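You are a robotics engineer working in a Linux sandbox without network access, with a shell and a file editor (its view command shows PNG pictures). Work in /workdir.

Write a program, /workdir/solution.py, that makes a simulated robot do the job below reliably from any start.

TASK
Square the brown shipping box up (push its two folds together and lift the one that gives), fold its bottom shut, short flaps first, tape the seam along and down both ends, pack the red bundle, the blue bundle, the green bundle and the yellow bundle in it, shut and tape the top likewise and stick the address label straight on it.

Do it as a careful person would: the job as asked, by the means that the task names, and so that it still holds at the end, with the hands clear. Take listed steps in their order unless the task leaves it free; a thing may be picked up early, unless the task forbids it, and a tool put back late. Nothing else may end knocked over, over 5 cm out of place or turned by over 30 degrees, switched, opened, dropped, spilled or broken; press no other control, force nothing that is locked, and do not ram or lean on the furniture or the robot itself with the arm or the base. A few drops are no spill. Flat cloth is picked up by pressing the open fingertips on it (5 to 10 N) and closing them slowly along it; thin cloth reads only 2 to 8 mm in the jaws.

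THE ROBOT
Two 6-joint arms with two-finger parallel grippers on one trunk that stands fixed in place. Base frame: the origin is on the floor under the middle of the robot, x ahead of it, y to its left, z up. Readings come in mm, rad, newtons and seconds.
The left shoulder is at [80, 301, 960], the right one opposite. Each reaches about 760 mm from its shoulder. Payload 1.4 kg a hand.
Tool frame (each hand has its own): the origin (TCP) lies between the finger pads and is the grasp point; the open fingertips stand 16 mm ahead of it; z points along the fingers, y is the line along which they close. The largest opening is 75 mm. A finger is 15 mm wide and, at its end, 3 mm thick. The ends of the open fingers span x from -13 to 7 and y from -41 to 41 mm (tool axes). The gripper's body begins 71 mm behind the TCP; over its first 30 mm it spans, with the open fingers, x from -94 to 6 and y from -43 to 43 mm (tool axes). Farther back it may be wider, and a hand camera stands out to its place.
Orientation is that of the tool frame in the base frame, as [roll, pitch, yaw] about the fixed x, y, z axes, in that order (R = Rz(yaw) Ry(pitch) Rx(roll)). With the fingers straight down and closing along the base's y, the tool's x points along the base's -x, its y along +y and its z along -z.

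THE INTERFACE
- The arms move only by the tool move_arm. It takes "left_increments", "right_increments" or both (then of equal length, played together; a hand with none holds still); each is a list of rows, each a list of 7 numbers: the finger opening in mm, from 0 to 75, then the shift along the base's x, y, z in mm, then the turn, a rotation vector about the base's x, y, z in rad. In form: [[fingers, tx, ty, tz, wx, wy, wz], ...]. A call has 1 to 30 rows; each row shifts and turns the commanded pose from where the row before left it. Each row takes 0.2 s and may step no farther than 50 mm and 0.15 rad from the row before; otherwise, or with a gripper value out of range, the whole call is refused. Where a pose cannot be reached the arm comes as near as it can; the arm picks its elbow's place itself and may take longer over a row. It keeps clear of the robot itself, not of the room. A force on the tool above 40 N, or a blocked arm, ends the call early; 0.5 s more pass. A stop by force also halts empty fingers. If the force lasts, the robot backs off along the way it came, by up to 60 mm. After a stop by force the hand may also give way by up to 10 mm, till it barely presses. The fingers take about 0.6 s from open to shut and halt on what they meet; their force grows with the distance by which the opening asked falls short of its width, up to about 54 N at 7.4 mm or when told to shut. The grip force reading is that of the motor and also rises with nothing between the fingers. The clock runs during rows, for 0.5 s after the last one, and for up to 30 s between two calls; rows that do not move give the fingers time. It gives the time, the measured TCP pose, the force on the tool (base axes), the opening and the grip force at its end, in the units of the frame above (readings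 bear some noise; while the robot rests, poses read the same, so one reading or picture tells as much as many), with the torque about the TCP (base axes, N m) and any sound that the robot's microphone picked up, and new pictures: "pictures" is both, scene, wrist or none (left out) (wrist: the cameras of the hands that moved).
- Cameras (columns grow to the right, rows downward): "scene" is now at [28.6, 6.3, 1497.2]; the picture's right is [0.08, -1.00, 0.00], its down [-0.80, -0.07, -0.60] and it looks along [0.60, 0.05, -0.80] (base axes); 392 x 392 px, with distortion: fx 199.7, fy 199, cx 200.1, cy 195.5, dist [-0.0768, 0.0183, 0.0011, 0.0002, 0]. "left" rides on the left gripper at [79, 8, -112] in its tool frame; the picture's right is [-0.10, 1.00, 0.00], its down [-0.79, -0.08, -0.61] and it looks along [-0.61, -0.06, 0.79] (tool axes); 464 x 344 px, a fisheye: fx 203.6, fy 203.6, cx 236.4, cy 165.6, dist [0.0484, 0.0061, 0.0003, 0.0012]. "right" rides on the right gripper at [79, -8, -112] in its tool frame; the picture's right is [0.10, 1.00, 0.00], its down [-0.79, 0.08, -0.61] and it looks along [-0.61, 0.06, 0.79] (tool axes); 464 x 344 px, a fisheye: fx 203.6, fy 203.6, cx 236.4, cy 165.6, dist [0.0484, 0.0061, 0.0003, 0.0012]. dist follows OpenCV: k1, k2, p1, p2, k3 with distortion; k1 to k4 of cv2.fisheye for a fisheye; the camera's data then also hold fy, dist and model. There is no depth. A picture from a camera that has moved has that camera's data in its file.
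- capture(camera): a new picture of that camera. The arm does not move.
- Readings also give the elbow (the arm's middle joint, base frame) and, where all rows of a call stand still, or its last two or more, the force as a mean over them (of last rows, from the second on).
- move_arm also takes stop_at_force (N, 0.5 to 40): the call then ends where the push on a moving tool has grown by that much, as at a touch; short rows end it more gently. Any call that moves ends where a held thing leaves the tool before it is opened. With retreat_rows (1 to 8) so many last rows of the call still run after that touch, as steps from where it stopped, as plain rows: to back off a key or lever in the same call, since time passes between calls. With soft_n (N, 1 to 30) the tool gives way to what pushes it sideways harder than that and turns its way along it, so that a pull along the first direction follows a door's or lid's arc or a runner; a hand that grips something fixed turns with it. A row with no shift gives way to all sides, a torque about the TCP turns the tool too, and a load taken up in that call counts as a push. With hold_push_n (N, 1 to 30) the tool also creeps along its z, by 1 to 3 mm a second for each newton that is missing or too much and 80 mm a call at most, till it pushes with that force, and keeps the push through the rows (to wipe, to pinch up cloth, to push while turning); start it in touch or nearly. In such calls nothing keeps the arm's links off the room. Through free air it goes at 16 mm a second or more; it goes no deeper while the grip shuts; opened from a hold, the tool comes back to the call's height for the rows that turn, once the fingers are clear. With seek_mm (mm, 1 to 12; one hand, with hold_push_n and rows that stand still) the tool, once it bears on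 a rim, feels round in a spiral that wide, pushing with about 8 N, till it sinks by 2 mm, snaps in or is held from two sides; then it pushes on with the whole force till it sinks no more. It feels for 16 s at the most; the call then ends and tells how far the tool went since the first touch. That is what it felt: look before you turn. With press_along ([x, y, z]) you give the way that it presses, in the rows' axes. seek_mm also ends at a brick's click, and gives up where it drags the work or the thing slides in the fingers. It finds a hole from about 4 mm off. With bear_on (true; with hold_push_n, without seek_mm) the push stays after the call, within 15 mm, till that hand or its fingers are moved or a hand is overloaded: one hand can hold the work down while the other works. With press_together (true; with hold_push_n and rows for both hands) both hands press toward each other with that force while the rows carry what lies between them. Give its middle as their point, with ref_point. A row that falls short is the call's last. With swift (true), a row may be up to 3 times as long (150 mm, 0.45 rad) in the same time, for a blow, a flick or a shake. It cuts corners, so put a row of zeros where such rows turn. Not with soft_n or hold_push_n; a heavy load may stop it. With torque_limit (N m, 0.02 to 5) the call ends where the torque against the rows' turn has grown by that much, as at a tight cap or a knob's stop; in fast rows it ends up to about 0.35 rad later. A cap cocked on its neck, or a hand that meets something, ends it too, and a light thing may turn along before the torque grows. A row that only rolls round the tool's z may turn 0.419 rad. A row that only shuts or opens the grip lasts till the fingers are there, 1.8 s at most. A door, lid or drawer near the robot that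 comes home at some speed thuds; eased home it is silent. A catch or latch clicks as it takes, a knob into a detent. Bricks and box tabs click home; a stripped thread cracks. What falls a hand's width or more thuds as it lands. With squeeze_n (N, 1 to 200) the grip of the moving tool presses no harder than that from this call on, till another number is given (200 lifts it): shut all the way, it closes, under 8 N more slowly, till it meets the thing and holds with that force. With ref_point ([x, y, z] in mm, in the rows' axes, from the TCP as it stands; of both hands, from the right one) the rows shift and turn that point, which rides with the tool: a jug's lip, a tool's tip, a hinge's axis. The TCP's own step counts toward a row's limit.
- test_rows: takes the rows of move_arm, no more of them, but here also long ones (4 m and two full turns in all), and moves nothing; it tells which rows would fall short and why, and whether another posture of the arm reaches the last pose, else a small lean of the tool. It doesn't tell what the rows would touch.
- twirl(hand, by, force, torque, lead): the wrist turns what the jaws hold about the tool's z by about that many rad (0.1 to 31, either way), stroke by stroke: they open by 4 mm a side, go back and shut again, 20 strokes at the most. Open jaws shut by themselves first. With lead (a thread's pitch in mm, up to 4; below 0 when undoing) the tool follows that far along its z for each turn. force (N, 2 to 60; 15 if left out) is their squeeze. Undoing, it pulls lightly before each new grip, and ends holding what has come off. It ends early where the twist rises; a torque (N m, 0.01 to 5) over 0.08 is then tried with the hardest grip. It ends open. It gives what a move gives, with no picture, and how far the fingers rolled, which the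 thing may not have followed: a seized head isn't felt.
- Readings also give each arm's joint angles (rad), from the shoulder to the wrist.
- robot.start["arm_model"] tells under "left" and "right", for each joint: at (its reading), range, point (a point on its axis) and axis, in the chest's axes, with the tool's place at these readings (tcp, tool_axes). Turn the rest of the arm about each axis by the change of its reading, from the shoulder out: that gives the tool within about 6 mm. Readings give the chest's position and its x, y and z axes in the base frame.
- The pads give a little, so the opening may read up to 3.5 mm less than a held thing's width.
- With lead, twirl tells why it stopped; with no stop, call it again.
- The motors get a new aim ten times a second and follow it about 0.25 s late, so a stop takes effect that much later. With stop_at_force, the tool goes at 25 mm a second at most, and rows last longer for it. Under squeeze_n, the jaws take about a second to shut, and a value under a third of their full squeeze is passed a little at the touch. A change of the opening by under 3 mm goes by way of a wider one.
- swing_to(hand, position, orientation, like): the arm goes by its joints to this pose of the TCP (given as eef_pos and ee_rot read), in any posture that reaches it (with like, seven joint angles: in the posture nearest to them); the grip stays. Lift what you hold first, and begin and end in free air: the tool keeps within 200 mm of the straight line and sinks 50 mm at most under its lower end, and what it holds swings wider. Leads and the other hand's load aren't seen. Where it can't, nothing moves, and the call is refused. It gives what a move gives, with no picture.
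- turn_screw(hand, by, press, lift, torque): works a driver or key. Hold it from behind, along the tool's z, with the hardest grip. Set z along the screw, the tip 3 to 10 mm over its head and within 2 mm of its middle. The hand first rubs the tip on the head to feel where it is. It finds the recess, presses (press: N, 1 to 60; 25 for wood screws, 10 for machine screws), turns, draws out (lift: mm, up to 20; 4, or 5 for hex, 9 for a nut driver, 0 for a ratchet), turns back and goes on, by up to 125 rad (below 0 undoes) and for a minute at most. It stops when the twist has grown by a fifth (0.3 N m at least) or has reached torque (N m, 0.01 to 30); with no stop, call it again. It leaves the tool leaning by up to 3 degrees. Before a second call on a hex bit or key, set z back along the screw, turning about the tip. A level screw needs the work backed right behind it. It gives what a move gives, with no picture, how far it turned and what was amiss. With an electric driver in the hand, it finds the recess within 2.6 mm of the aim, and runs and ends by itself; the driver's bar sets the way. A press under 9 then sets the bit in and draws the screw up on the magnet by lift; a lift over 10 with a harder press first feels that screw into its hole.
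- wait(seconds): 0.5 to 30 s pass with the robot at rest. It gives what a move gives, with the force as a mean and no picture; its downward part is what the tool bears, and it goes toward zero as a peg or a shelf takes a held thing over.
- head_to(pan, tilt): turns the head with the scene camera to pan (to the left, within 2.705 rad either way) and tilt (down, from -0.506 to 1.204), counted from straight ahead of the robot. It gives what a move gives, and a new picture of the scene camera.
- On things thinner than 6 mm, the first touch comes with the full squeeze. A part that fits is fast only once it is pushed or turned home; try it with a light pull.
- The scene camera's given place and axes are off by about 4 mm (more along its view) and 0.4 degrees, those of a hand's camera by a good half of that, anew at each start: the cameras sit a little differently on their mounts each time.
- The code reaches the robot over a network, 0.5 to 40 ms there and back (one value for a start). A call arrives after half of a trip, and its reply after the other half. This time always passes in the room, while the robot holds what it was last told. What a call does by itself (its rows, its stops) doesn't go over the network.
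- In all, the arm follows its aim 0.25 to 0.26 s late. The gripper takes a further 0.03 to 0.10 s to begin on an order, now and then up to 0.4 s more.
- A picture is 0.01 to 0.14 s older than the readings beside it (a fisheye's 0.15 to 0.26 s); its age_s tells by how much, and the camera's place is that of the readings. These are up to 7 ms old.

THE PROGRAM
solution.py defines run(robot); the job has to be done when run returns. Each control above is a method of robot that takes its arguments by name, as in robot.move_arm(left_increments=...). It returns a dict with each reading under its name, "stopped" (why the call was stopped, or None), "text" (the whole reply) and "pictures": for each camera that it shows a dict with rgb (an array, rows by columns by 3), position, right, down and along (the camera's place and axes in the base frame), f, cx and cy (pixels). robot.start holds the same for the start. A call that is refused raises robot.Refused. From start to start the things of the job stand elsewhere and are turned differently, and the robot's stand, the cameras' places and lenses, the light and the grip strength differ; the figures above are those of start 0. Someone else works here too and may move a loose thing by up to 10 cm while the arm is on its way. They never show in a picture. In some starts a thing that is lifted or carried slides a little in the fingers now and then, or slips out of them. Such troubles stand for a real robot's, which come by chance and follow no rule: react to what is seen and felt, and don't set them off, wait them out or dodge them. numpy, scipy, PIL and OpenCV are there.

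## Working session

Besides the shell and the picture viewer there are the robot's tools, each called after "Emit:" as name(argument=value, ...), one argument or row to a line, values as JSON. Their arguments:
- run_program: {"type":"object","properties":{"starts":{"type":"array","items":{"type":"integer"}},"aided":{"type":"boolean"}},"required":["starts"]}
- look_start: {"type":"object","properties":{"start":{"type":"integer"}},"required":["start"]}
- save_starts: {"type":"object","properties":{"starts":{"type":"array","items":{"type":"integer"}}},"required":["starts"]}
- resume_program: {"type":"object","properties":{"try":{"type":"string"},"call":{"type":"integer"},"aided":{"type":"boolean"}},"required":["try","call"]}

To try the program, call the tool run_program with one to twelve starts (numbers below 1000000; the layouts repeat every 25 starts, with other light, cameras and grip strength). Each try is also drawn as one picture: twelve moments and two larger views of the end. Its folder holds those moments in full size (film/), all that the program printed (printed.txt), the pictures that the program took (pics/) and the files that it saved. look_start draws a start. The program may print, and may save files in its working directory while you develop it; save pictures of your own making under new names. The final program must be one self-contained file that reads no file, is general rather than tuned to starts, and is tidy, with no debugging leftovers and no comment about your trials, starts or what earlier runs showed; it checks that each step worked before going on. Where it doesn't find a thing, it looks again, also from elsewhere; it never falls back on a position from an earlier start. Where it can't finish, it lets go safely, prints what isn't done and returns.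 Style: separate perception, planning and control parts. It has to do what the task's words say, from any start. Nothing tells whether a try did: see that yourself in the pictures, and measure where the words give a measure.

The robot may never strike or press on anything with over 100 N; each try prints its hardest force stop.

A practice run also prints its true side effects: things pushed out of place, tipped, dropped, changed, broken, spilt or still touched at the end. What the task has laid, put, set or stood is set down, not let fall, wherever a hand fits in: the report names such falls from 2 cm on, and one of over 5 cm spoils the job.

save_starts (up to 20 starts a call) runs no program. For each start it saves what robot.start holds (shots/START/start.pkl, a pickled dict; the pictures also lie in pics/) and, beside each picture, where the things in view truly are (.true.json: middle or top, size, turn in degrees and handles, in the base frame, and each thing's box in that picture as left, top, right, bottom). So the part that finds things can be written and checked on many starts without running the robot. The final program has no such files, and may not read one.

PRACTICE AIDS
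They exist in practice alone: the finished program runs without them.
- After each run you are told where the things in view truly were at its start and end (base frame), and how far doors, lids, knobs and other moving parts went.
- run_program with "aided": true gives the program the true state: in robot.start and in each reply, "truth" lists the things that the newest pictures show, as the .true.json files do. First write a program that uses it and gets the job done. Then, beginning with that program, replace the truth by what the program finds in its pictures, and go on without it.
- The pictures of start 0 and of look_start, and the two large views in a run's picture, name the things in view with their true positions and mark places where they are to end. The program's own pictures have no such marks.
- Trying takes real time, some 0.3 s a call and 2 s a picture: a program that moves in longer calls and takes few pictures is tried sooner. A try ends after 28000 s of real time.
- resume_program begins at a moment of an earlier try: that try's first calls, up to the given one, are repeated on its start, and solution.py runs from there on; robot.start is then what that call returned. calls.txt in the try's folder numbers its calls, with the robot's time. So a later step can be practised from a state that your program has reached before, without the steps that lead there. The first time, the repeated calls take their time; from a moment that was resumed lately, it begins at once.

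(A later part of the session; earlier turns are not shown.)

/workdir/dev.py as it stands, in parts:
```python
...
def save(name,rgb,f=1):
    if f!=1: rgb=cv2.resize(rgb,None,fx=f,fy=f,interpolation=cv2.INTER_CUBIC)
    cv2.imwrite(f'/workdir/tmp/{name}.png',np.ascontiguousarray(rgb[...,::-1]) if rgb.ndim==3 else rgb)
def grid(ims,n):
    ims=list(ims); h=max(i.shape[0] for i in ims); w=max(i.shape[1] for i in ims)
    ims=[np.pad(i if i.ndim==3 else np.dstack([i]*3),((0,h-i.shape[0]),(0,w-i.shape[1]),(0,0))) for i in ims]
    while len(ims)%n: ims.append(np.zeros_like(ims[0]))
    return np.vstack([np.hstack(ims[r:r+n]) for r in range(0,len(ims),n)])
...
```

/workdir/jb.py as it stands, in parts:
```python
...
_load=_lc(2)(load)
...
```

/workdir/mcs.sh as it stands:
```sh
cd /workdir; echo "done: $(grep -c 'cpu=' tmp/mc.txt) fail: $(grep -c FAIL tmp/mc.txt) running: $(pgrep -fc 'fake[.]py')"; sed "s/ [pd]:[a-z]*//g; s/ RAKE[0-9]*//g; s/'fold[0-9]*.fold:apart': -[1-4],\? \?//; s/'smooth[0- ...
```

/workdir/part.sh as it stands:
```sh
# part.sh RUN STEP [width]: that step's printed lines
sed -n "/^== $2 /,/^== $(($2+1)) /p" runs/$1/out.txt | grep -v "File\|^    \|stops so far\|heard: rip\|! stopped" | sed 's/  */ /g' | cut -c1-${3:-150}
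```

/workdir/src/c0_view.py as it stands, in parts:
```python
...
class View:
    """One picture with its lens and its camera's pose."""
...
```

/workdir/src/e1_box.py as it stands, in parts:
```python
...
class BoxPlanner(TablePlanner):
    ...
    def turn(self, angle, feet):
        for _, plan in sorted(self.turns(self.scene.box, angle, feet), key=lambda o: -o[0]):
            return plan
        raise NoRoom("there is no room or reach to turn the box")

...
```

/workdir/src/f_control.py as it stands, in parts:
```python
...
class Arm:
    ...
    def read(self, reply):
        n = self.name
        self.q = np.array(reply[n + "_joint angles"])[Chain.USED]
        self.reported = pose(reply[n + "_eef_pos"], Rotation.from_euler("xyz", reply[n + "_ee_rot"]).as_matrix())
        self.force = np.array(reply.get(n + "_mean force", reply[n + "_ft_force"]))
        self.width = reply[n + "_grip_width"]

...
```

Emit:
run_program(
  starts=[110,111,112,113,114,125,126,127,128,129,130,131],
  aided=true,
)

```text
start 110: the program ran to its end; ended at 426 s after 275 calls; force stops 0; side effects: none; picture: runs/071_start110/film.png
truly, at the start (base frame, mm): red bundle middle [490.0, 344.0, 757.0], turned -180.0 degrees; brown shipping box inside top [417.0, 156.0, 828.0], turned -91.0 degrees; blue bundle middle [501.0, 522.0, 757.0], turned 48.0 degrees; green bundle middle [676.0, 424.0, 757.0], turned -177.0 degrees; yellow bundle middle [659.0, 504.0, 757.0], turned 171.0 degrees; address label middle [416.0, -378.0, 815.0], turned -126.0 degrees; brown shipping box back bottom flap middle [365.0, -13.0, 752.0], turned to 0.0 degrees (shut 90.0, open 0.0); brown shipping box left bottom flap middle [372.0, 192.0, 749.0], turned to 0.0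 degrees (shut 90.0, open 0.0); brown shipping box back wall middle [459.0, -14.0, 752.0], turned to 178.0 degrees (shut 90.0, open 0.0); brown shipping box front bottom flap middle [367.0, 157.0, 742.0], turned to 0.0 degrees (shut 90.0, open 0.0); brown shipping box left wall middle [462.0, 191.0, 749.0], turned to 2.0 degrees (shut 90.0, open 0.0); brown shipping box left top flap middle [552.0, 190.0, 749.0], turned to 0.0 degrees (shut 90.0, open 0.0); brown shipping box back top flap middle [553.0, -15.0, 752.0], turned to 0.0 degrees (shut 90.0, open 0.0); brown shipping box front top flap middle [555.0, 155.0, 742.0], turned to 0.0 degrees (shut 90.0, open 0.0); blue tape gun middle [538.0, -222.0, 769.0], turned -1.0 degrees
truly, at the end (base frame, mm): brown shipping box middle [395.0, -59.0, 876.0], turned -27.0 degrees; red bundle middle [386.0, 531.0, 757.0], turned -115.0 degrees; blue bundle middle [501.0, 522.0, 757.0], turned 48.0 degrees; green bundle middle [676.0, 424.0, 757.0], turned -177.0 degrees; yellow bundle middle [659.0, 504.0, 757.0], turned 171.0 degrees; address label middle [416.0, -378.0, 815.0], turned -126.0 degrees; label feeder middle [437.0, -394.0, 777.0], turned -126.0 degrees
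truly, parts that move: brown shipping box back bottom flap turns from 90 (shut) to 0 (open) degrees: 0 at the start, 0 to 90.3 on the way, 53 at the end; brown shipping box left bottom flap turns from 90 (shut) to 0 (open) degrees: 0 at the start, 0 to 151.5 on the way, 90.2 at the end; brown shipping box back wall turns from 90 (shut) to 0 (open) degrees: 178 at the start, 45 to 178 on the way, 92.3 at the end; brown shipping box front bottom flap turns from 90 (shut) to 0 (open) degrees: 0 at the start, -2.8 to 90.3 on the way, 51.8 at the end; brown shipping box left wall turns from 90 (shut) to 0 (open) degrees: 2 at the start, 2 to 102.8 on the way, 87.7 at the end; brown shipping box left top flap turns from 90 (shut) to 0 (open) degrees: 0 at the start, 0 to 1.1 on the way, 1 at the end; brown shipping box back top flap turns from 90 (shut) to 0 (open) degrees: 0 at the start, 0 to 1.4 on the way, 0.3 at the end; brown shipping box front top flap turns from 90 (shut) to 0 (open) degrees: 0 at the start, -1 to 1.3 on the way, 1.3 at the end

start 111: the program ran to its end; ended at 669 s after 384 calls; force stops 0; side effects: none; picture: runs/071_start111/film.png
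truly, at the start (base frame, mm): brown shipping box middle [460.0, 10.0, 742.0], turned -90.0 degrees; red bundle middle [451.0, 224.0, 757.0], turned -163.0 degrees; brown shipping box inside top [415.0, 10.0, 828.0], turned -90.0 degrees; blue bundle middle [369.0, 366.0, 757.0], turned 157.0 degrees; green bundle middle [608.0, 211.0, 757.0], turned -113.0 degrees; yellow bundle middle [552.0, 377.0, 757.0], turned 79.0 degrees; address label middle [435.0, -520.0, 815.0], turned -90.0 degrees; brown shipping box back bottom flap middle [366.0, -160.0, 752.0], turned to 0.0 degrees (shut 90.0, open 0.0); brown shipping box front bottom flap middle [366.0, 10.0, 742.0], turned to 0.0 degrees (shut 90.0, open 0.0); brown shipping box left bottom flap middle [370.0, 45.0, 749.0], turned to 0.0 degrees (shut 90.0, open 0.0); brown shipping box back wall middle [460.0, -160.0, 752.0], turned to 178.0 degrees (shut 90.0, open 0.0); brown shipping box left wall middle [460.0, 45.0, 749.0], turned to 2.0 degrees (shut 90.0, open 0.0); brown shipping box back top flap middle [554.0, -160.0, 752.0], turned to 0.0 degrees (shut 90.0, open 0.0); brown shipping box front top flap middle [554.0, 10.0, 742.0], turned to 0.0 degrees (shut 90.0, open 0.0); brown shipping box left top flap middle [550.0, 45.0, 749.0], turned to 0.0 degrees (shut 90.0, open 0.0); blue tape gun middle [473.0, -376.0, 769.0], turned 2.0 degrees
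truly, at the end (base frame, mm): brown shipping box middle [408.0, -58.0, 876.0], turned -26.0 degrees; red bundle middle [420.0, 462.0, 757.0], turned 174.0 degrees; brown shipping box inside top [446.0, 20.0, 921.0], turned -26.0 degrees; blue bundle middle [369.0, 366.0, 757.0], turned 157.0 degrees; green bundle middle [651.0, 260.0, 757.0], turned -176.0 degrees; yellow bundle middle [552.0, 377.0, 757.0], turned 79.0 degrees; address label middle [435.0, -520.0, 815.0], turned -90.0 degrees; label feeder middle [461.0, -520.0, 777.0], turned -90.0 degrees; blue tape gun middle [359.0, -265.0, 769.0], turned -62.0 degrees
truly, parts that move: brown shipping box back bottom flap turns from 90 (shut) to 0 (open) degrees: 0 at the start, 0 to 90.3 on the way, 90.3 at the end; brown shipping box front bottom flap turns from 90 (shut) to 0 (open) degrees: 0 at the start, -0.2 to 90.3 on the way, 89.9 at the end; brown shipping box left bottom flap turns from 90 (shut) to 0 (open) degrees: 0 at the start, -0.1 to 150 on the way, 90 at the end; brown shipping box back wall turns from 90 (shut) to 0 (open) degrees: 178 at the start, 45 to 178 on the way, 92.3 at the end; brown shipping box left wall turns from 90 (shut) to 0 (open) degrees: 2 at the start, 2 to 135 on the way, 87.7 at the end; brown shipping box back top flap turns from 90 (shut) to 0 (open) degrees: 0 at the start, 0 to 3.7 on the way, 2.1 at the end; brown shipping box front top flap turns from 90 (shut) to 0 (open) degrees: 0 at the start, -0.7 to 0.9 on the way, -0.1 at the end; brown shipping box left top flap turns from 90 (shut) to 0 (open) degrees: 0 at the start, -0.1 to 0.7 on the way, 0.6 at the end

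start 112: the program ran to its end; ended at 568 s after 337 calls; force stops 0; side effects: none; picture: runs/071_start112/film.png
truly, at the start (base frame, mm): brown shipping box middle [434.0, 64.0, 742.0], turned -64.0 degrees; red bundle middle [368.0, 257.0, 757.0], turned -5.0 degrees; brown shipping box inside top [394.0, 44.0, 828.0], turned -64.0 degrees; blue bundle middle [410.0, 424.0, 757.0], turned -144.0 degrees; green bundle middle [610.0, 252.0, 757.0], turned -4.0 degrees; yellow bundle middle [635.0, 395.0, 757.0], turned 177.0 degrees; address label middle [553.0, -482.0, 815.0], turned -97.0 degrees; brown shipping box front bottom flap middle [349.0, 22.0, 742.0], turned to 0.0 degrees (shut 90.0, open 0.0); brown shipping box left bottom flap middle [337.0, 56.0, 749.0], turned to 0.0 degrees (shut 90.0, open 0.0); brown shipping box back bottom flap middle [424.0, -130.0, 752.0], turned to 0.0 degrees (shut 90.0, open 0.0); brown shipping box left wall middle [418.0, 95.0, 749.0], turned to 2.0 degrees (shut 90.0, open 0.0); brown shipping box back wall middle [508.0, -89.0, 752.0], turned to 178.0 degrees (shut 90.0, open 0.0); brown shipping box left top flap middle [499.0, 135.0, 749.0], turned to 0.0 degrees (shut 90.0, open 0.0); brown shipping box front top flap middle [518.0, 105.0, 742.0], turned to 0.0 degrees (shut 90.0, open 0.0); brown shipping box back top flap middle [593.0, -48.0, 752.0], turned to 0.0 degrees (shut 90.0, open 0.0); blue tape gun middle [550.0, -324.0, 769.0], turned -1.0 degrees
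truly, at the end (base frame, mm): brown shipping box middle [406.0, -55.0, 876.0], turned -27.0 degrees; red bundle middle [351.0, 492.0, 757.0], turned 34.0 degrees; brown shipping box inside top [446.0, 22.0, 921.0], turned -27.0 degrees; blue bundle middle [487.0, 469.0, 757.0], turned -128.0 degrees; green bundle middle [697.0, 253.0, 757.0], turned -20.0 degrees; yellow bundle middle [635.0, 395.0, 757.0], turned 177.0 degrees; address label middle [553.0, -482.0, 815.0], turned -97.0 degrees; blue tape gun middle [382.0, -271.0, 769.0], turned -66.0 degrees; label feeder middle [579.0, -485.0, 777.0], turned -97.0 degrees
truly, parts that move: brown shipping box front bottom flap turns from 90 (shut) to 0 (open) degrees: 0 at the start, -0.5 to 90.3 on the way, 90.1 at the end; brown shipping box left bottom flap turns from 90 (shut) to 0 (open) degrees: 0 at the start, 0 to 150.8 on the way, 90 at the end; brown shipping box back bottom flap turns from 90 (shut) to 0 (open) degrees: 0 at the start, -0.1 to 90.3 on the way, 90.3 at the end; brown shipping box left wall turns from 90 (shut) to 0 (open) degrees: 2 at the start, 2 to 135 on the way, 87.7 at the end; brown shipping box back wall turns from 90 (shut) to 0 (open) degrees: 178 at the start, 45 to 178 on the way, 92.3 at the end; brown shipping box left top flap turns from 90 (shut) to 0 (open) degrees: 0 at the start, 0 to 0.5 on the way, 0.4 at the end; brown shipping box front top flap turns from 90 (shut) to 0 (open) degrees: 0 at the start, -0.5 to 1.4 on the way, 0.2 at the end; brown shipping box back top flap turns from 90 (shut) to 0 (open) degrees: 0 at the start, 0 to 2.9 on the way, 2 at the end

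start 113: the program ran to its end; ended at 543 s after 332 calls; force stops 0; side effects: none; picture: runs/071_start113/film.png
truly, at the start (base frame, mm): red bundle middle [352.0, 441.0, 757.0], turned -106.0 degrees; brown shipping box inside top [433.0, 191.0, 828.0], turned -86.0 degrees; blue bundle middle [434.0, 594.0, 757.0], turned 23.0 degrees; green bundle middle [673.0, 406.0, 757.0], turned -27.0 degrees; yellow bundle middle [629.0, 528.0, 757.0], turned 4.0 degrees; address label middle [398.0, -340.0, 815.0], turned -84.0 degrees; brown shipping box back bottom flap middle [397.0, 17.0, 752.0], turned to 0.0 degrees (shut 90.0, open 0.0); brown shipping box front bottom flap middle [384.0, 187.0, 742.0], turned to 0.0 degrees (shut 90.0, open 0.0); brown shipping box back wall middle [490.0, 24.0, 752.0], turned to 178.0 degrees (shut 90.0, open 0.0); brown shipping box left bottom flap middle [385.0, 222.0, 749.0], turned to 0.0 degrees (shut 90.0, open 0.0); blue tape gun middle [462.0, -167.0, 769.0], turned -6.0 degrees; brown shipping box left wall middle [475.0, 229.0, 749.0], turned to 2.0 degrees (shut 90.0, open 0.0); brown shipping box back top flap middle [584.0, 31.0, 752.0], turned to 0.0 degrees (shut 90.0, open 0.0); brown shipping box front top flap middle [571.0, 201.0, 742.0], turned to 0.0 degrees (shut 90.0, open 0.0); brown shipping box left top flap middle [565.0, 236.0, 749.0], turned to 0.0 degrees (shut 90.0, open 0.0); label feeder middle [424.0, -337.0, 777.0], turned -84.0 degrees
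truly, at the end (base frame, mm): brown shipping box middle [413.0, -61.0, 876.0], turned -25.0 degrees; red bundle middle [352.0, 441.0, 757.0], turned -106.0 degrees; brown shipping box inside top [449.0, 17.0, 921.0], turned -25.0 degrees; blue bundle middle [434.0, 594.0, 757.0], turned 23.0 degrees; green bundle middle [673.0, 406.0, 757.0], turned -27.0 degrees; yellow bundle middle [629.0, 528.0, 757.0], turned 4.0 degrees; address label middle [398.0, -340.0, 815.0], turned -84.0 degrees; label feeder middle [424.0, -337.0, 777.0], turned -84.0 degrees
truly, parts that move: brown shipping box back bottom flap turns from 90 (shut) to 0 (open) degrees: 0 at the start, -0.3 to 90.3 on the way, 90.3 at the end; brown shipping box front bottom flap turns from 90 (shut) to 0 (open) degrees: 0 at the start, -0.6 to 90.3 on the way, 90.1 at the end; brown shipping box back wall turns from 90 (shut) to 0 (open) degrees: 178 at the start, 45 to 178 on the way, 92.3 at the end; brown shipping box left bottom flap turns from 90 (shut) to 0 (open) degrees: 0 at the start, -0.3 to 154.2 on the way, 90.8 at the end; brown shipping box left wall turns from 90 (shut) to 0 (open) degrees: 2 at the start, 2 to 135 on the way, 87.7 at the end; brown shipping box back top flap turns from 90 (shut) to 0 (open) degrees: 0 at the start, 0 to 2.2 on the way, 1.7 at the end; brown shipping box front top flap turns from 90 (shut) to 0 (open) degrees: 0 at the start, -0.4 to 0.6 on the way, 0 at the end; brown shipping box left top flap turns from 90 (shut) to 0 (open) degrees: 0 at the start, -0.1 to 1.5 on the way, 1.1 at the end

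start 114: the program ran to its end; ended at 374 s after 247 calls; force stops 0; side effects: none; picture: runs/071_start114/film.png
truly, at the start (base frame, mm): red bundle middle [392.0, 443.0, 757.0], turned -12.0 degrees; brown shipping box inside top [471.0, 186.0, 828.0], turned -73.0 degrees; blue bundle middle [421.0, 597.0, 757.0], turned 101.0 degrees; green bundle middle [558.0, 465.0, 757.0], turned 7.0 degrees; yellow bundle middle [558.0, 618.0, 757.0], turned 168.0 degrees; address label middle [535.0, -362.0, 815.0], turned -70.0 degrees; brown shipping box back bottom flap middle [473.0, 9.0, 752.0], turned to 0.0 degrees (shut 90.0, open 0.0); brown shipping box front bottom flap middle [424.0, 172.0, 742.0], turned to 0.0 degrees (shut 90.0, open 0.0); brown shipping box left bottom flap middle [417.0, 206.0, 749.0], turned to 0.0 degrees (shut 90.0, open 0.0); brown shipping box back wall middle [563.0, 36.0, 752.0], turned to 178.0 degrees (shut 90.0, open 0.0); blue tape gun middle [523.0, -163.0, 769.0], turned 5.0 degrees; brown shipping box left wall middle [503.0, 233.0, 749.0], turned to 2.0 degrees (shut 90.0, open 0.0); brown shipping box back top flap middle [653.0, 64.0, 752.0], turned to 0.0 degrees (shut 90.0, open 0.0)
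truly, at the end (base frame, mm): brown shipping box middle [400.0, -62.0, 876.0], turned -27.0 degrees; red bundle middle [392.0, 443.0, 757.0], turned -12.0 degrees; brown shipping box inside top [439.0, 15.0, 921.0], turned -27.0 degrees; blue bundle middle [421.0, 597.0, 757.0], turned 101.0 degrees; green bundle middle [558.0, 465.0, 757.0], turned 7.0 degrees; yellow bundle middle [558.0, 618.0, 757.0], turned 168.0 degrees; address label middle [535.0, -362.0, 815.0], turned -70.0 degrees
truly, parts that move: brown shipping box back bottom flap turns from 90 (shut) to 0 (open) degrees: 0 at the start, 0 to 90.3 on the way, 52.9 at the end; brown shipping box front bottom flap turns from 90 (shut) to 0 (open) degrees: 0 at the start, -0.6 to 90.3 on the way, 51.7 at the end; brown shipping box left bottom flap turns from 90 (shut) to 0 (open) degrees: 0 at the start, -0.3 to 154.9 on the way, 91.5 at the end; brown shipping box back wall turns from 90 (shut) to 0 (open) degrees: 178 at the start, 45 to 178 on the way, 92.3 at the end; brown shipping box left wall turns from 90 (shut) to 0 (open) degrees: 2 at the start, 2 to 135 on the way, 87.7 at the end; brown shipping box back top flap turns from 90 (shut) to 0 (open) degrees: 0 at the start, -0.3 to 1.4 on the way, -0.3 at the end; brown shipping box left top flap turns from 90 (shut) to 0 (open) degrees: 0 at the start, -0.3 to 0.8 on the way, 0.7 at the end; brown shipping box front top flap turns from 90 (shut) to 0 (open) degrees: 0 at the start, -0.2 to 1.7 on the way, 1.3 at the end

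start 125: the program ran to its end; ended at 569 s after 334 calls; force stops 0; side effects: none; picture: runs/071_start125/film.png
truly, at the start (base frame, mm): brown shipping box middle [510.0, 60.0, 742.0], turned -90.0 degrees; red bundle middle [515.0, 282.0, 757.0], turned -23.0 degrees; brown shipping box inside top [465.0, 60.0, 828.0], turned -90.0 degrees; blue bundle middle [388.0, 471.0, 757.0], turned 88.0 degrees; green bundle middle [700.0, 240.0, 757.0], turned 84.0 degrees; yellow bundle middle [550.0, 419.0, 757.0], turned -30.0 degrees; address label middle [569.0, -488.0, 815.0], turned -80.0 degrees; brown shipping box back bottom flap middle [416.0, -110.0, 752.0], turned to 0.0 degrees (shut 90.0, open 0.0); brown shipping box front bottom flap middle [416.0, 60.0, 742.0], turned to 0.0 degrees (shut 90.0, open 0.0); brown shipping box left bottom flap middle [420.0, 95.0, 749.0], turned to 0.0 degrees (shut 90.0, open 0.0); brown shipping box back wall middle [510.0, -110.0, 752.0], turned to 178.0 degrees (shut 90.0, open 0.0); brown shipping box left wall middle [510.0, 95.0, 749.0], turned to 2.0 degrees (shut 90.0, open 0.0); brown shipping box back top flap middle [604.0, -110.0, 752.0], turned to 0.0 degrees (shut 90.0, open 0.0); blue tape gun middle [536.0, -290.0, 769.0], turned -5.0 degrees; brown shipping box left top flap middle [600.0, 95.0, 749.0], turned to 0.0 degrees (shut 90.0, open 0.0)
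truly, at the end (base frame, mm): brown shipping box middle [392.0, -60.0, 876.0], turned -27.0 degrees; red bundle middle [516.0, 513.0, 757.0], turned -7.0 degrees; brown shipping box inside top [432.0, 17.0, 921.0], turned -27.0 degrees; blue bundle middle [388.0, 471.0, 757.0], turned 88.0 degrees; green bundle middle [700.0, 240.0, 757.0], turned 84.0 degrees; yellow bundle middle [550.0, 419.0, 757.0], turned -30.0 degrees; address label middle [569.0, -488.0, 815.0], turned -80.0 degrees; blue tape gun middle [413.0, -358.0, 769.0], turned 48.0 degrees
truly, parts that move: brown shipping box back bottom flap turns from 90 (shut) to 0 (open) degrees: 0 at the start, -0.1 to 90.3 on the way, 90.3 at the end; brown shipping box front bottom flap turns from 90 (shut) to 0 (open) degrees: 0 at the start, 0 to 90.3 on the way, 90 at the end; brown shipping box left bottom flap turns from 90 (shut) to 0 (open) degrees: 0 at the start, -0.3 to 151.7 on the way, 90.4 at the end; brown shipping box back wall turns from 90 (shut) to 0 (open) degrees: 178 at the start, 45 to 178 on the way, 92.3 at the end; brown shipping box left wall turns from 90 (shut) to 0 (open) degrees: 2 at the start, 2 to 135 on the way, 87.7 at the end; brown shipping box back top flap turns from 90 (shut) to 0 (open) degrees: 0 at the start, 0 to 2.2 on the way, 1.8 at the end; brown shipping box left top flap turns from 90 (shut) to 0 (open) degrees: 0 at the start, -0.1 to 0 on the way, -0.1 at the end; brown shipping box front top flap turns from 90 (shut) to 0 (open) degrees: 0 at the start, -0.4 to 1.4 on the way, -0.1 at the end

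start 126: the program ran to its end; ended at 435 s after 266 calls; force stops 0; side effects: none; picture: runs/071_start126/film.png
truly, at the start (base frame, mm): red bundle middle [452.0, 400.0, 757.0], turned 2.0 degrees; brown shipping box inside top [454.0, 226.0, 828.0], turned -91.0 degrees; blue bundle middle [502.0, 543.0, 757.0], turned 126.0 degrees; green bundle middle [739.0, 366.0, 757.0], turned -144.0 degrees; yellow bundle middle [625.0, 480.0, 757.0], turned 85.0 degrees; address label middle [511.0, -349.0, 815.0], turned -108.0 degrees; brown shipping box back bottom flap middle [402.0, 57.0, 752.0], turned to 0.0 degrees (shut 90.0, open 0.0); brown shipping box left bottom flap middle [409.0, 262.0, 749.0], turned to 0.0 degrees (shut 90.0, open 0.0); brown shipping box front bottom flap middle [404.0, 227.0, 742.0], turned to 0.0 degrees (shut 90.0, open 0.0); brown shipping box back wall middle [496.0, 55.0, 752.0], turned to 178.0 degrees (shut 90.0, open 0.0); brown shipping box left wall middle [499.0, 260.0, 749.0], turned to 2.0 degrees (shut 90.0, open 0.0); brown shipping box back top flap middle [590.0, 54.0, 752.0], turned to 0.0 degrees (shut 90.0, open 0.0); brown shipping box left top flap middle [589.0, 259.0, 749.0], turned to 0.0 degrees (shut 90.0, open 0.0); blue tape gun middle [565.0, -145.0, 769.0], turned -6.0 degrees
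truly, at the end (base frame, mm): brown shipping box middle [416.0, -20.0, 876.0], turned -25.0 degrees; red bundle middle [465.0, 447.0, 757.0], turned -10.0 degrees; brown shipping box inside top [453.0, 58.0, 921.0], turned -25.0 degrees; blue bundle middle [502.0, 543.0, 757.0], turned 126.0 degrees; green bundle middle [739.0, 366.0, 757.0], turned -144.0 degrees; yellow bundle middle [625.0, 480.0, 757.0], turned 85.0 degrees; address label middle [511.0, -349.0, 815.0], turned -108.0 degrees; brown shipping box left bottom flap middle [384.0, 89.0, 923.0], turned to 90.7 degrees (shut 90.0, open 0.0); brown shipping box left wall middle [345.0, 109.0, 876.0], turned to 88.0 degrees (shut 90.0, open 0.0); brown shipping box back bottom flap middle [481.0, 104.0, 954.0], turned to 51.1 degrees (shut 90.0, open 0.0); brown shipping box front bottom flap middle [430.0, 10.0, 955.0], turned to 49.7 degrees (shut 90.0, open 0.0); brown shipping box left top flap middle [346.0, 108.0, 787.0], turned to 1.2 degrees (shut 90.0, open 0.0); brown shipping box back wall middle [495.0, 135.0, 876.0], turned to 92.0 degrees (shut 90.0, open 0.0); brown shipping box right bottom flap middle [528.0, 25.0, 924.0], turned to 88.8 degrees (shut 90.0, open 0.0); brown shipping box back top flap middle [495.0, 134.0, 783.0], turned to 0.3 degrees (shut 90.0, open 0.0); brown shipping box front top flap middle [417.0, -20.0, 783.0], turned to 0.9 degrees (shut 90.0, open 0.0)
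truly, parts that move: brown shipping box back bottom flap turns from 90 (shut) to 0 (open) degrees: 0 at the start, -0.4 to 90.3 on the way, 51.1 at the end; brown shipping box left bottom flap turns from 90 (shut) to 0 (open) degrees: 0 at the start, 0 to 154.5 on the way, 90.7 at the end; brown shipping box front bottom flap turns from 90 (shut) to 0 (open) degrees: 0 at the start, -0.5 to 90.3 on the way, 49.7 at the end; brown shipping box back wall turns from 90 (shut) to 0 (open) degrees: 178 at the start, 45 to 178 on the way, 92 at the end; brown shipping box left wall turns from 90 (shut) to 0 (open) degrees: 2 at the start, 2 to 135 on the way, 88 at the end; brown shipping box back top flap turns from 90 (shut) to 0 (open) degrees: 0 at the start, 0 to 4 on the way, 0.3 at the end; brown shipping box left top flap turns from 90 (shut) to 0 (open) degrees: 0 at the start, 0 to 2 on the way, 1.2 at the end; brown shipping box front top flap turns from 90 (shut) to 0 (open) degrees: 0 at the start, -0.5 to 1.1 on the way, 0.9 at the end

start 127: the program ran to its end; ended at 586 s after 340 calls; force stops 0; side effects: none; picture: runs/071_start127/film.png
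truly, at the start (base frame, mm): brown shipping box middle [435.0, 88.0, 742.0], turned -97.0 degrees; red bundle middle [523.0, 386.0, 757.0], turned -17.0 degrees; brown shipping box inside top [391.0, 93.0, 828.0], turned -97.0 degrees; blue bundle middle [322.0, 364.0, 757.0], turned 124.0 degrees; green bundle middle [534.0, 267.0, 757.0], turned 179.0 degrees; yellow bundle middle [424.0, 489.0, 757.0], turned 170.0 degrees; address label middle [500.0, -427.0, 815.0], turned -103.0 degrees; brown shipping box back bottom flap middle [322.0, -70.0, 752.0], turned to 0.0 degrees (shut 90.0, open 0.0); brown shipping box right bottom flap middle [322.0, -106.0, 745.0], turned to -0.0 degrees (shut 90.0, open 0.0); brown shipping box front bottom flap middle [342.0, 98.0, 742.0], turned to 0.0 degrees (shut 90.0, open 0.0); brown shipping box back wall middle [416.0, -81.0, 752.0], turned to 178.0 degrees (shut 90.0, open 0.0); brown shipping box left bottom flap middle [350.0, 133.0, 749.0], turned to 0.0 degrees (shut 90.0, open 0.0); brown shipping box left wall middle [439.0, 123.0, 749.0], turned to 2.0 degrees (shut 90.0, open 0.0); brown shipping box back top flap middle [509.0, -92.0, 752.0], turned to 0.0 degrees (shut 90.0, open 0.0); brown shipping box front top flap middle [528.0, 77.0, 742.0], turned to 0.0 degrees (shut 90.0, open 0.0); brown shipping box left top flap middle [528.0, 112.0, 749.0], turned to 0.0 degrees (shut 90.0, open 0.0)
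truly, at the end (base frame, mm): brown shipping box middle [402.0, -61.0, 876.0], turned -25.0 degrees; red bundle middle [571.0, 310.0, 757.0], turned 2.0 degrees; brown shipping box inside top [438.0, 18.0, 921.0], turned -25.0 degrees; blue bundle middle [470.0, 579.0, 757.0], turned -175.0 degrees; green bundle middle [327.0, 590.0, 757.0], turned -132.0 degrees; yellow bundle middle [424.0, 489.0, 757.0], turned 170.0 degrees; address label middle [500.0, -427.0, 815.0], turned -103.0 degrees; blue tape gun middle [356.0, -269.0, 769.0], turned -63.0 degrees; label feeder middle [525.0, -433.0, 777.0], turned -103.0 degrees
truly, parts that move: brown shipping box back bottom flap turns from 90 (shut) to 0 (open) degrees: 0 at the start, 0 to 90.3 on the way, 90.3 at the end; brown shipping box right bottom flap turns from 90 (shut) to 0 (open) degrees: -0 at the start, -0 to 151.7 on the way, 90 at the end; brown shipping box front bottom flap turns from 90 (shut) to 0 (open) degrees: 0 at the start, -3.7 to 90.3 on the way, 89.6 at the end; brown shipping box back wall turns from 90 (shut) to 0 (open) degrees: 178 at the start, 45 to 178 on the way, 92.3 at the end; brown shipping box left bottom flap turns from 90 (shut) to 0 (open) degrees: 0 at the start, 0 to 151.2 on the way, 90 at the end; brown shipping box left wall turns from 90 (shut) to 0 (open) degrees: 2 at the start, 2 to 135 on the way, 87.7 at the end; brown shipping box back top flap turns from 90 (shut) to 0 (open) degrees: 0 at the start, 0 to 1.4 on the way, 1.2 at the end; brown shipping box front top flap turns from 90 (shut) to 0 (open) degrees: 0 at the start, -1.6 to 1.1 on the way, 1.1 at the end

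start 128: the program ran to its end; ended at 388 s after 231 calls; force stops 0; side effects: ct marker was pushed out of place; picture: runs/071_start128/film.png
truly, at the start (base frame, mm): red bundle middle [430.0, 460.0, 757.0], turned -5.0 degrees; brown shipping box inside top [406.0, 252.0, 828.0], turned -81.0 degrees; blue bundle middle [467.0, 596.0, 757.0], turned -151.0 degrees; green bundle middle [677.0, 374.0, 757.0], turned -30.0 degrees; yellow bundle middle [655.0, 596.0, 757.0], turned 137.0 degrees; address label middle [406.0, -342.0, 815.0], turned -115.0 degrees; brown shipping box back bottom flap middle [384.0, 77.0, 752.0], turned to 0.0 degrees (shut 90.0, open 0.0); brown shipping box left bottom flap middle [355.0, 280.0, 749.0], turned to 0.0 degrees (shut 90.0, open 0.0); brown shipping box left wall middle [444.0, 294.0, 749.0], turned to 2.0 degrees (shut 90.0, open 0.0); brown shipping box back wall middle [477.0, 92.0, 752.0], turned to 178.0 degrees (shut 90.0, open 0.0); brown shipping box front bottom flap middle [357.0, 244.0, 742.0], turned to 0.0 degrees (shut 90.0, open 0.0); brown shipping box left top flap middle [533.0, 309.0, 749.0], turned to 0.0 degrees (shut 90.0, open 0.0); brown shipping box back top flap middle [569.0, 107.0, 752.0], turned to 0.0 degrees (shut 90.0, open 0.0); blue tape gun middle [525.0, -123.0, 769.0], turned 8.0 degrees
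truly, at the end (base frame, mm): brown shipping box middle [406.0, -60.0, 876.0], turned -25.0 degrees; red bundle middle [430.0, 460.0, 757.0], turned -5.0 degrees; brown shipping box inside top [442.0, 19.0, 921.0], turned -25.0 degrees; blue bundle middle [467.0, 596.0, 757.0], turned -151.0 degrees; green bundle middle [677.0, 374.0, 757.0], turned -30.0 degrees; yellow bundle middle [655.0, 596.0, 757.0], turned 137.0 degrees; address label middle [406.0, -342.0, 815.0], turned -115.0 degrees; label feeder middle [429.0, -353.0, 777.0], turned -115.0 degrees
truly, parts that move: brown shipping box back bottom flap turns from 90 (shut) to 0 (open) degrees: 0 at the start, -1.4 to 90.3 on the way, 51.6 at the end; brown shipping box left bottom flap turns from 90 (shut) to 0 (open) degrees: 0 at the start, 0 to 152.8 on the way, 90 at the end; brown shipping box left wall turns from 90 (shut) to 0 (open) degrees: 2 at the start, 2 to 135 on the way, 87.7 at the end; brown shipping box back wall turns from 90 (shut) to 0 (open) degrees: 178 at the start, 45 to 178 on the way, 92.3 at the end; brown shipping box front bottom flap turns from 90 (shut) to 0 (open) degrees: 0 at the start, -1.5 to 90.3 on the way, 50.1 at the end; brown shipping box left top flap turns from 90 (shut) to 0 (open) degrees: 0 at the start, 0 to 0.7 on the way, 0.7 at the end; brown shipping box back top flap turns from 90 (shut) to 0 (open) degrees: 0 at the start, 0 to 1.5 on the way, 0.3 at the end; brown shipping box front top flap turns from 90 (shut) to 0 (open) degrees: 0 at the start, -0.6 to 1.4 on the way, 1 at the end

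start 129: the program ran to its end; ended at 393 s after 261 calls; force stops 0; side effects: none; picture: runs/071_start129/film.png
truly, at the start (base frame, mm): red bundle middle [454.0, 350.0, 757.0], turned 14.0 degrees; brown shipping box inside top [445.0, 159.0, 828.0], turned -88.0 degrees; blue bundle middle [510.0, 534.0, 757.0], turned 108.0 degrees; green bundle middle [744.0, 361.0, 757.0], turned 179.0 degrees; yellow bundle middle [689.0, 492.0, 757.0], turned -36.0 degrees; address label middle [548.0, -399.0, 815.0], turned -100.0 degrees; brown shipping box back bottom flap middle [403.0, -13.0, 752.0], turned to 0.0 degrees (shut 90.0, open 0.0); brown shipping box front bottom flap middle [396.0, 157.0, 742.0], turned to 0.0 degrees (shut 90.0, open 0.0); brown shipping box left bottom flap middle [398.0, 192.0, 749.0], turned to 0.0 degrees (shut 90.0, open 0.0); brown shipping box back wall middle [496.0, -9.0, 752.0], turned to 178.0 degrees (shut 90.0, open 0.0); brown shipping box left wall middle [488.0, 195.0, 749.0], turned to 2.0 degrees (shut 90.0, open 0.0); brown shipping box back top flap middle [590.0, -6.0, 752.0], turned to 0.0 degrees (shut 90.0, open 0.0); brown shipping box left top flap middle [578.0, 199.0, 749.0], turned to 0.0 degrees (shut 90.0, open 0.0); blue tape gun middle [571.0, -214.0, 769.0], turned -1.0 degrees
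truly, at the end (base frame, mm): brown shipping box middle [419.0, -56.0, 876.0], turned -28.0 degrees; red bundle middle [439.0, 605.0, 757.0], turned 68.0 degrees; blue bundle middle [514.0, 532.0, 757.0], turned 106.0 degrees; green bundle middle [744.0, 361.0, 757.0], turned 179.0 degrees; yellow bundle middle [689.0, 492.0, 757.0], turned -36.0 degrees; address label middle [548.0, -399.0, 815.0], turned -100.0 degrees; blue tape gun middle [432.0, -526.0, 767.0], turned -166.0 degrees
truly, parts that move: brown shipping box back bottom flap turns from 90 (shut) to 0 (open) degrees: 0 at the start, 0 to 90.3 on the way, 53 at the end; brown shipping box front bottom flap turns from 90 (shut) to 0 (open) degrees: 0 at the start, -2.5 to 90.3 on the way, 51.8 at the end; brown shipping box left bottom flap turns from 90 (shut) to 0 (open) degrees: 0 at the start, -0.1 to 152.2 on the way, 90 at the end; brown shipping box back wall turns from 90 (shut) to 0 (open) degrees: 178 at the start, 45 to 178 on the way, 92.3 at the end; brown shipping box left wall turns from 90 (shut) to 0 (open) degrees: 2 at the start, 2 to 104.3 on the way, 87.7 at the end; brown shipping box back top flap turns from 90 (shut) to 0 (open) degrees: 0 at the start, 0 to 1.5 on the way, -0 at the end; brown shipping box left top flap turns from 90 (shut) to 0 (open) degrees: 0 at the start, -0.2 to 0.8 on the way, 0.4 at the end; brown shipping box front top flap turns from 90 (shut) to 0 (open) degrees: 0 at the start, -1.1 to 1.5 on the way, 1.5 at the end

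start 130: the program ran to its end; ended at 244 s after 140 calls; force stops 0; side effects: none; picture: runs/071_start130/film.png
truly, at the start (base frame, mm): brown shipping box middle [345.0, 127.0, 742.0], turned -87.0 degrees; red bundle middle [381.0, 362.0, 757.0], turned 18.0 degrees; brown shipping box inside top [300.0, 124.0, 828.0], turned -87.0 degrees; blue bundle middle [339.0, 519.0, 757.0], turned 68.0 degrees; green bundle middle [563.0, 322.0, 757.0], turned -127.0 degrees; yellow bundle middle [517.0, 492.0, 757.0], turned -91.0 degrees; address label middle [290.0, -396.0, 815.0], turned -84.0 degrees; brown shipping box back bottom flap middle [260.0, -48.0, 752.0], turned to 0.0 degrees (shut 90.0, open 0.0); brown shipping box back wall middle [354.0, -43.0, 752.0], turned to 178.0 degrees (shut 90.0, open 0.0); brown shipping box front bottom flap middle [251.0, 121.0, 742.0], turned to 0.0 degrees (shut 90.0, open 0.0); brown shipping box left bottom flap middle [253.0, 157.0, 749.0], turned to 0.0 degrees (shut 90.0, open 0.0); brown shipping box left wall middle [343.0, 162.0, 749.0], turned to 2.0 degrees (shut 90.0, open 0.0); brown shipping box back top flap middle [448.0, -38.0, 752.0], turned to 0.0 degrees (shut 90.0, open 0.0); brown shipping box front top flap middle [438.0, 132.0, 742.0], turned to 0.0 degrees (shut 90.0, open 0.0); brown shipping box left top flap middle [432.0, 167.0, 749.0], turned to 0.0 degrees (shut 90.0, open 0.0); blue tape gun middle [421.0, -229.0, 769.0], turned 7.0 degrees
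truly, at the end (base frame, mm): red bundle middle [460.0, 619.0, 757.0], turned 39.0 degrees; brown shipping box inside top [407.0, 69.0, 828.0], turned -92.0 degrees; blue bundle middle [339.0, 519.0, 757.0], turned 68.0 degrees; green bundle middle [570.0, 331.0, 757.0], turned 154.0 degrees; yellow bundle middle [517.0, 492.0, 757.0], turned -91.0 degrees; address label middle [290.0, -396.0, 815.0], turned -84.0 degrees; label feeder middle [316.0, -393.0, 777.0], turned -84.0 degrees; blue tape gun middle [514.0, -432.0, 769.0], turned -118.0 degrees
truly, parts that move: brown shipping box back bottom flap turns from 90 (shut) to 0 (open) degrees: 0 at the start, 0 to 0.3 on the way, 0.3 at the end; brown shipping box back wall turns from 90 (shut) to 0 (open) degrees: 178 at the start, 158.3 to 178 on the way, 177.4 at the end; brown shipping box front bottom flap turns from 90 (shut) to 0 (open) degrees: 0 at the start, 0 to 0.6 on the way, 0.6 at the end; brown shipping box left bottom flap turns from 90 (shut) to 0 (open) degrees: 0 at the start, -0.2 to 0 on the way, -0.2 at the end; brown shipping box left wall turns from 90 (shut) to 0 (open) degrees: 2 at the start, 2 to 21.7 on the way, 2.6 at the end; brown shipping box back top flap turns from 90 (shut) to 0 (open) degrees: 0 at the start, 0 to 0 on the way, -0 at the end; brown shipping box front top flap turns from 90 (shut) to 0 (open) degrees: 0 at the start, 0 to 0.4 on the way, 0.4 at the end; brown shipping box left top flap turns from 90 (shut) to 0 (open) degrees: 0 at the start, 0 to 0 on the way, -0 at the end

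start 131: the program ran to its end; ended at 632 s after 375 calls; force stops 0; side effects: none; picture: runs/071_start131/film.png
truly, at the start (base frame, mm): brown shipping box middle [460.0, 60.0, 742.0], turned -90.0 degrees; red bundle middle [571.0, 227.0, 757.0], turned -179.0 degrees; brown shipping box inside top [415.0, 60.0, 828.0], turned -90.0 degrees; blue bundle middle [379.0, 372.0, 757.0], turned 169.0 degrees; green bundle middle [566.0, 431.0, 757.0], turned 16.0 degrees; yellow bundle middle [589.0, 305.0, 757.0], turned 177.0 degrees; address label middle [435.0, -470.0, 815.0], turned -90.0 degrees; label feeder middle [461.0, -470.0, 777.0], turned -90.0 degrees; blue tape gun middle [473.0, -326.0, 769.0], turned 2.0 degrees; brown shipping box right bottom flap middle [370.0, -145.0, 745.0], turned to -0.0 degrees (shut 90.0, open 0.0); brown shipping box back bottom flap middle [366.0, -110.0, 752.0], turned to 0.0 degrees (shut 90.0, open 0.0); brown shipping box back wall middle [460.0, -110.0, 752.0], turned to 178.0 degrees (shut 90.0, open 0.0); brown shipping box back top flap middle [554.0, -110.0, 752.0], turned to 0.0 degrees (shut 90.0, open 0.0)
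truly, at the end (base frame, mm): brown shipping box middle [408.0, -66.0, 876.0], turned -27.0 degrees; red bundle middle [398.0, 462.0, 757.0], turned 177.0 degrees; brown shipping box inside top [447.0, 12.0, 921.0], turned -27.0 degrees; blue bundle middle [509.0, 531.0, 757.0], turned 178.0 degrees; green bundle middle [566.0, 431.0, 757.0], turned 16.0 degrees; yellow bundle middle [573.0, 356.0, 757.0], turned -173.0 degrees; address label middle [435.0, -470.0, 815.0], turned -90.0 degrees; label feeder middle [461.0, -470.0, 777.0], turned -90.0 degrees
truly, parts that move: brown shipping box right bottom flap turns from 90 (shut) to 0 (open) degrees: -0 at the start, -0 to 152.2 on the way, 90 at the end; brown shipping box back bottom flap turns from 90 (shut) to 0 (open) degrees: 0 at the start, 0 to 90.3 on the way, 90.3 at the end; brown shipping box back wall turns from 90 (shut) to 0 (open) degrees: 178 at the start, 45 to 178 on the way, 92.3 at the end; brown shipping box back top flap turns from 90 (shut) to 0 (open) degrees: 0 at the start, 0 to 1.8 on the way, 1.2 at the end; brown shipping box left bottom flap turns from 90 (shut) to 0 (open) degrees: 0 at the start, 0 to 153 on the way, 90.2 at the end; brown shipping box front bottom flap turns from 90 (shut) to 0 (open) degrees: 0 at the start, -3.8 to 90.3 on the way, 90.1 at the end; brown shipping box left wall turns from 90 (shut) to 0 (open) degrees: 2 at the start, 2 to 135 on the way, 87.7 at the end; brown shipping box left top flap turns from 90 (shut) to 0 (open) degrees: 0 at the start, 0 to 0.6 on the way, 0.5 at the end
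```

```bash
cd /workdir; cp -r src bak/src_071; for s in 110 111 112 113 114 125 126 127 128 129 130 131; do echo "# $s"; grep -h "stance\|Trying\|DROP\|Trouble:\|NoRoom:\|Error" runs/071_start$s/out.txt | grep -v "injected drop" | sed 's/Trying again/T/; s/\.0//g; s/there is no room or reach/NR/' | cut -c1-100 | awk '{k=$0; sub(/^\[[0-9]*\]/,"",k)} !s[k]++' | head -12; done; sh mcs.sh | grep "FAIL\|done"
```

```text
# 110
T: the tape gun slid in the jaws.
T: the fingers came down on top of the red bundle.
T: injected stop.
DROP 12 18 [ 624. -165. 1045.]
[255] stance 1 0.56 [704. -56. 767.] true [[731, -61, 761]] 176
[258] stance 1 0.61 [710. -56. 767.] true [[731, -61, 761]] 176
T: NR to move the tape gun.
<run_path>.NoRoom: NR to move the tape gun
# 111
T: injected stop.
T: the robot stopped a move (stopped in row 8 (right hand): the held thing left the tool; the comman
[253] stance 0 0.75 [ 380. -418.  769.] true [[383, -417, 769]] 0
[256] stance 0 0.75 [ 381. -416.  769.] true [[383, -417, 769]] 0
DROP 15 32 [ 513. -351.  996.]
[300] stance 0 0.71 [ 672. -425.  769.] true [[680, -427, 769]] 0
[303] stance 0 0.73 [ 673. -427.  769.] true [[680, -427, 769]] 0
# 112
DROP 7 18 [ 513. -257.  920.]
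[256] stance 0 0.68 [ 547. -206.  769.] true [[553, -204, 769]] 0
[259] stance 0 0.71 [ 549. -206.  769.] true [[553, -204, 769]] 0
# 113
T: the robot stopped a move (stopped in row 7 (right hand): the arm was blocked; the commanded pose 
DROP 8 18 [ 615. -194.  954.]
[248] stance 1 0.72 [651. -79. 767.] true [[630, -69, 769]] 0
[251] stance 0 0.7 [616. -67. 769.] true [[630, -69, 769]] 0
# 114
T: injected stop.
DROP 14 23 [ 496. -197. 1084.]
[227] stance None None None true [[530, -241, 761]] 176
[230] stance 1 0.6 [ 527. -242.  767.] true [[530, -241, 761]] 176
T: NR to move the tape gun.
<run_path>.NoRoom: NR to move the tape gun
# 125
T: injected stop.
DROP 18 32 [ 542. -332. 1045.]
[247] stance 2 0.73 [ 511. -287.  773.] true [[509, -288, 772]] 90
[250] stance 2 0.76 [ 511. -284.  773.] true [[509, -288, 772]] 90
[275] stance 0 0.7 [ 354. -217.  769.] true [[355, -212, 769]] 0
[278] stance 0 0.76 [ 353. -215.  769.] true [[355, -212, 769]] 0
# 126
DROP 17 27 [ 478.  -24. 1094.]
[212] stance 1 0.52 [ 804. -202.  767.] true [[480, -38, 1084]] 73
[215] stance 1 0.47 [ 801. -200.  767.] true [[807, -215, 761]] 176
T: NR to move the tape gun.
<run_path>.NoRoom: NR to move the tape gun
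# 127
DROP 14 35 [ 445. -504.  961.]
[236] stance 2 0.6 [ 376. -554.  773.] true [[375, -555, 772]] 90
[239] stance 2 0.67 [ 376. -550.  773.] true [[375, -555, 772]] 90
[262] stance 0 0.65 [ 352. -472.  769.] true [[350, -470, 769]] 0
[265] stance 0 0.72 [ 351. -473.  769.] true [[350, -470, 769]] 0
# 128
DROP 18 31 [ 593. -301. 1071.]
[175] stance None None None true [[594, -278, 761]] 176
[178] stance 1 0.55 [ 585. -275.  767.] true [[594, -278, 761]] 176
T: the robot stopped a move (stopped in row 27 (right hand): the held thing left the tool; the comma
[207] stance 1 0.6 [803. -84. 767.] true [[809, -81, 762]] 174
[210] stance 1 0.63 [804. -89. 767.] true [[809, -81, 762]] 174
T: NR to move the tape gun.
<run_path>.NoRoom: NR to move the tape gun
# 129
T: injected stop.
DROP 11 34 [ 449. -532.  933.]
[241] stance 1 0.64 [ 523. -509.  767.] true [[527, -520, 761]] 176
[244] stance 1 0.61 [ 523. -516.  767.] true [[527, -520, 761]] 176
T: NR to move the tape gun.
<run_path>.NoRoom: NR to move the tape gun
# 130
T: injected stop.
T: NR to turn the box.
<run_path>.NoRoom: NR to turn the box
# 131
T: the jaws shut to 0 mm on the yellow bundle.
T: the robot stopped a move (stopped in row 2 (right hand): the held thing left the tool; the comman
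[239] stance 0 0.65 [ 571. -331.  769.] true [[576, -329, 769]] 0
[242] stance 0 0.72 [ 568. -328.  769.] true [[576, -329, 769]] 0
T: the tape gun slid in the jaws.
DROP 9 18 [ 630. -216.  971.]
[289] stance 1 0.63 [ 602. -131.  767.] true [[632, -125, 769]] 0
[292] stance 0 0.7 [ 621. -123.  769.] true [[632, -125, 769]] 0
done: 13 fail: 0 running: 3
```

```bash
cd /workdir && sh part.sh 071_start130 2 | cut -c1-140 | head -14; for s in 110 111 114 125 129; do grep -A3 "injected stop" runs/071_start$s/out.txt | cut -c1-100| sed -n 2,3p; done; cat > tmp/d.py <<'E'
exec(open('/workdir/jb.py').read())
ims=[]
for s in (110,114,126,128,129,130):
    L=_load(f'071_start{s}'); r=[r for r in L if 'scene' in r['pictures']][-1]; ims.append(View(r['pictures']['scene']).rgb[90:270,70:370])
save('a',grid(ims,3),1.6)
E
python3 tmp/d.py
```

```text
== 2 squaring the box up [104] t=149
[105] see1 box [438 -16] -2 moved0 err[-6 5 -5] 
[107] see1 box [437 -15] -1 moved1 err[-7 6 -4] 
Trying again: injected stop.
[121] shear 181 
[122] t=172.7 2: 
== 3 standing the box bottom up [122] t=173
[138] shear 0  tilt0
[139] see1 box [446  -8] -1 moved1  tilt0
[106] shear 0  tilt0
[107] see1 box [452 -32] 4 moved0  tilt0
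[100] shear 0 
[101] see1 box [453   1] -2 moved1 
[118] shear 0  tilt0
[119] see1 box [457 -19] 3 moved0  tilt0
[104] shear 0  tilt0
[105] see1 box [458  -7] 0 moved1  tilt0
```

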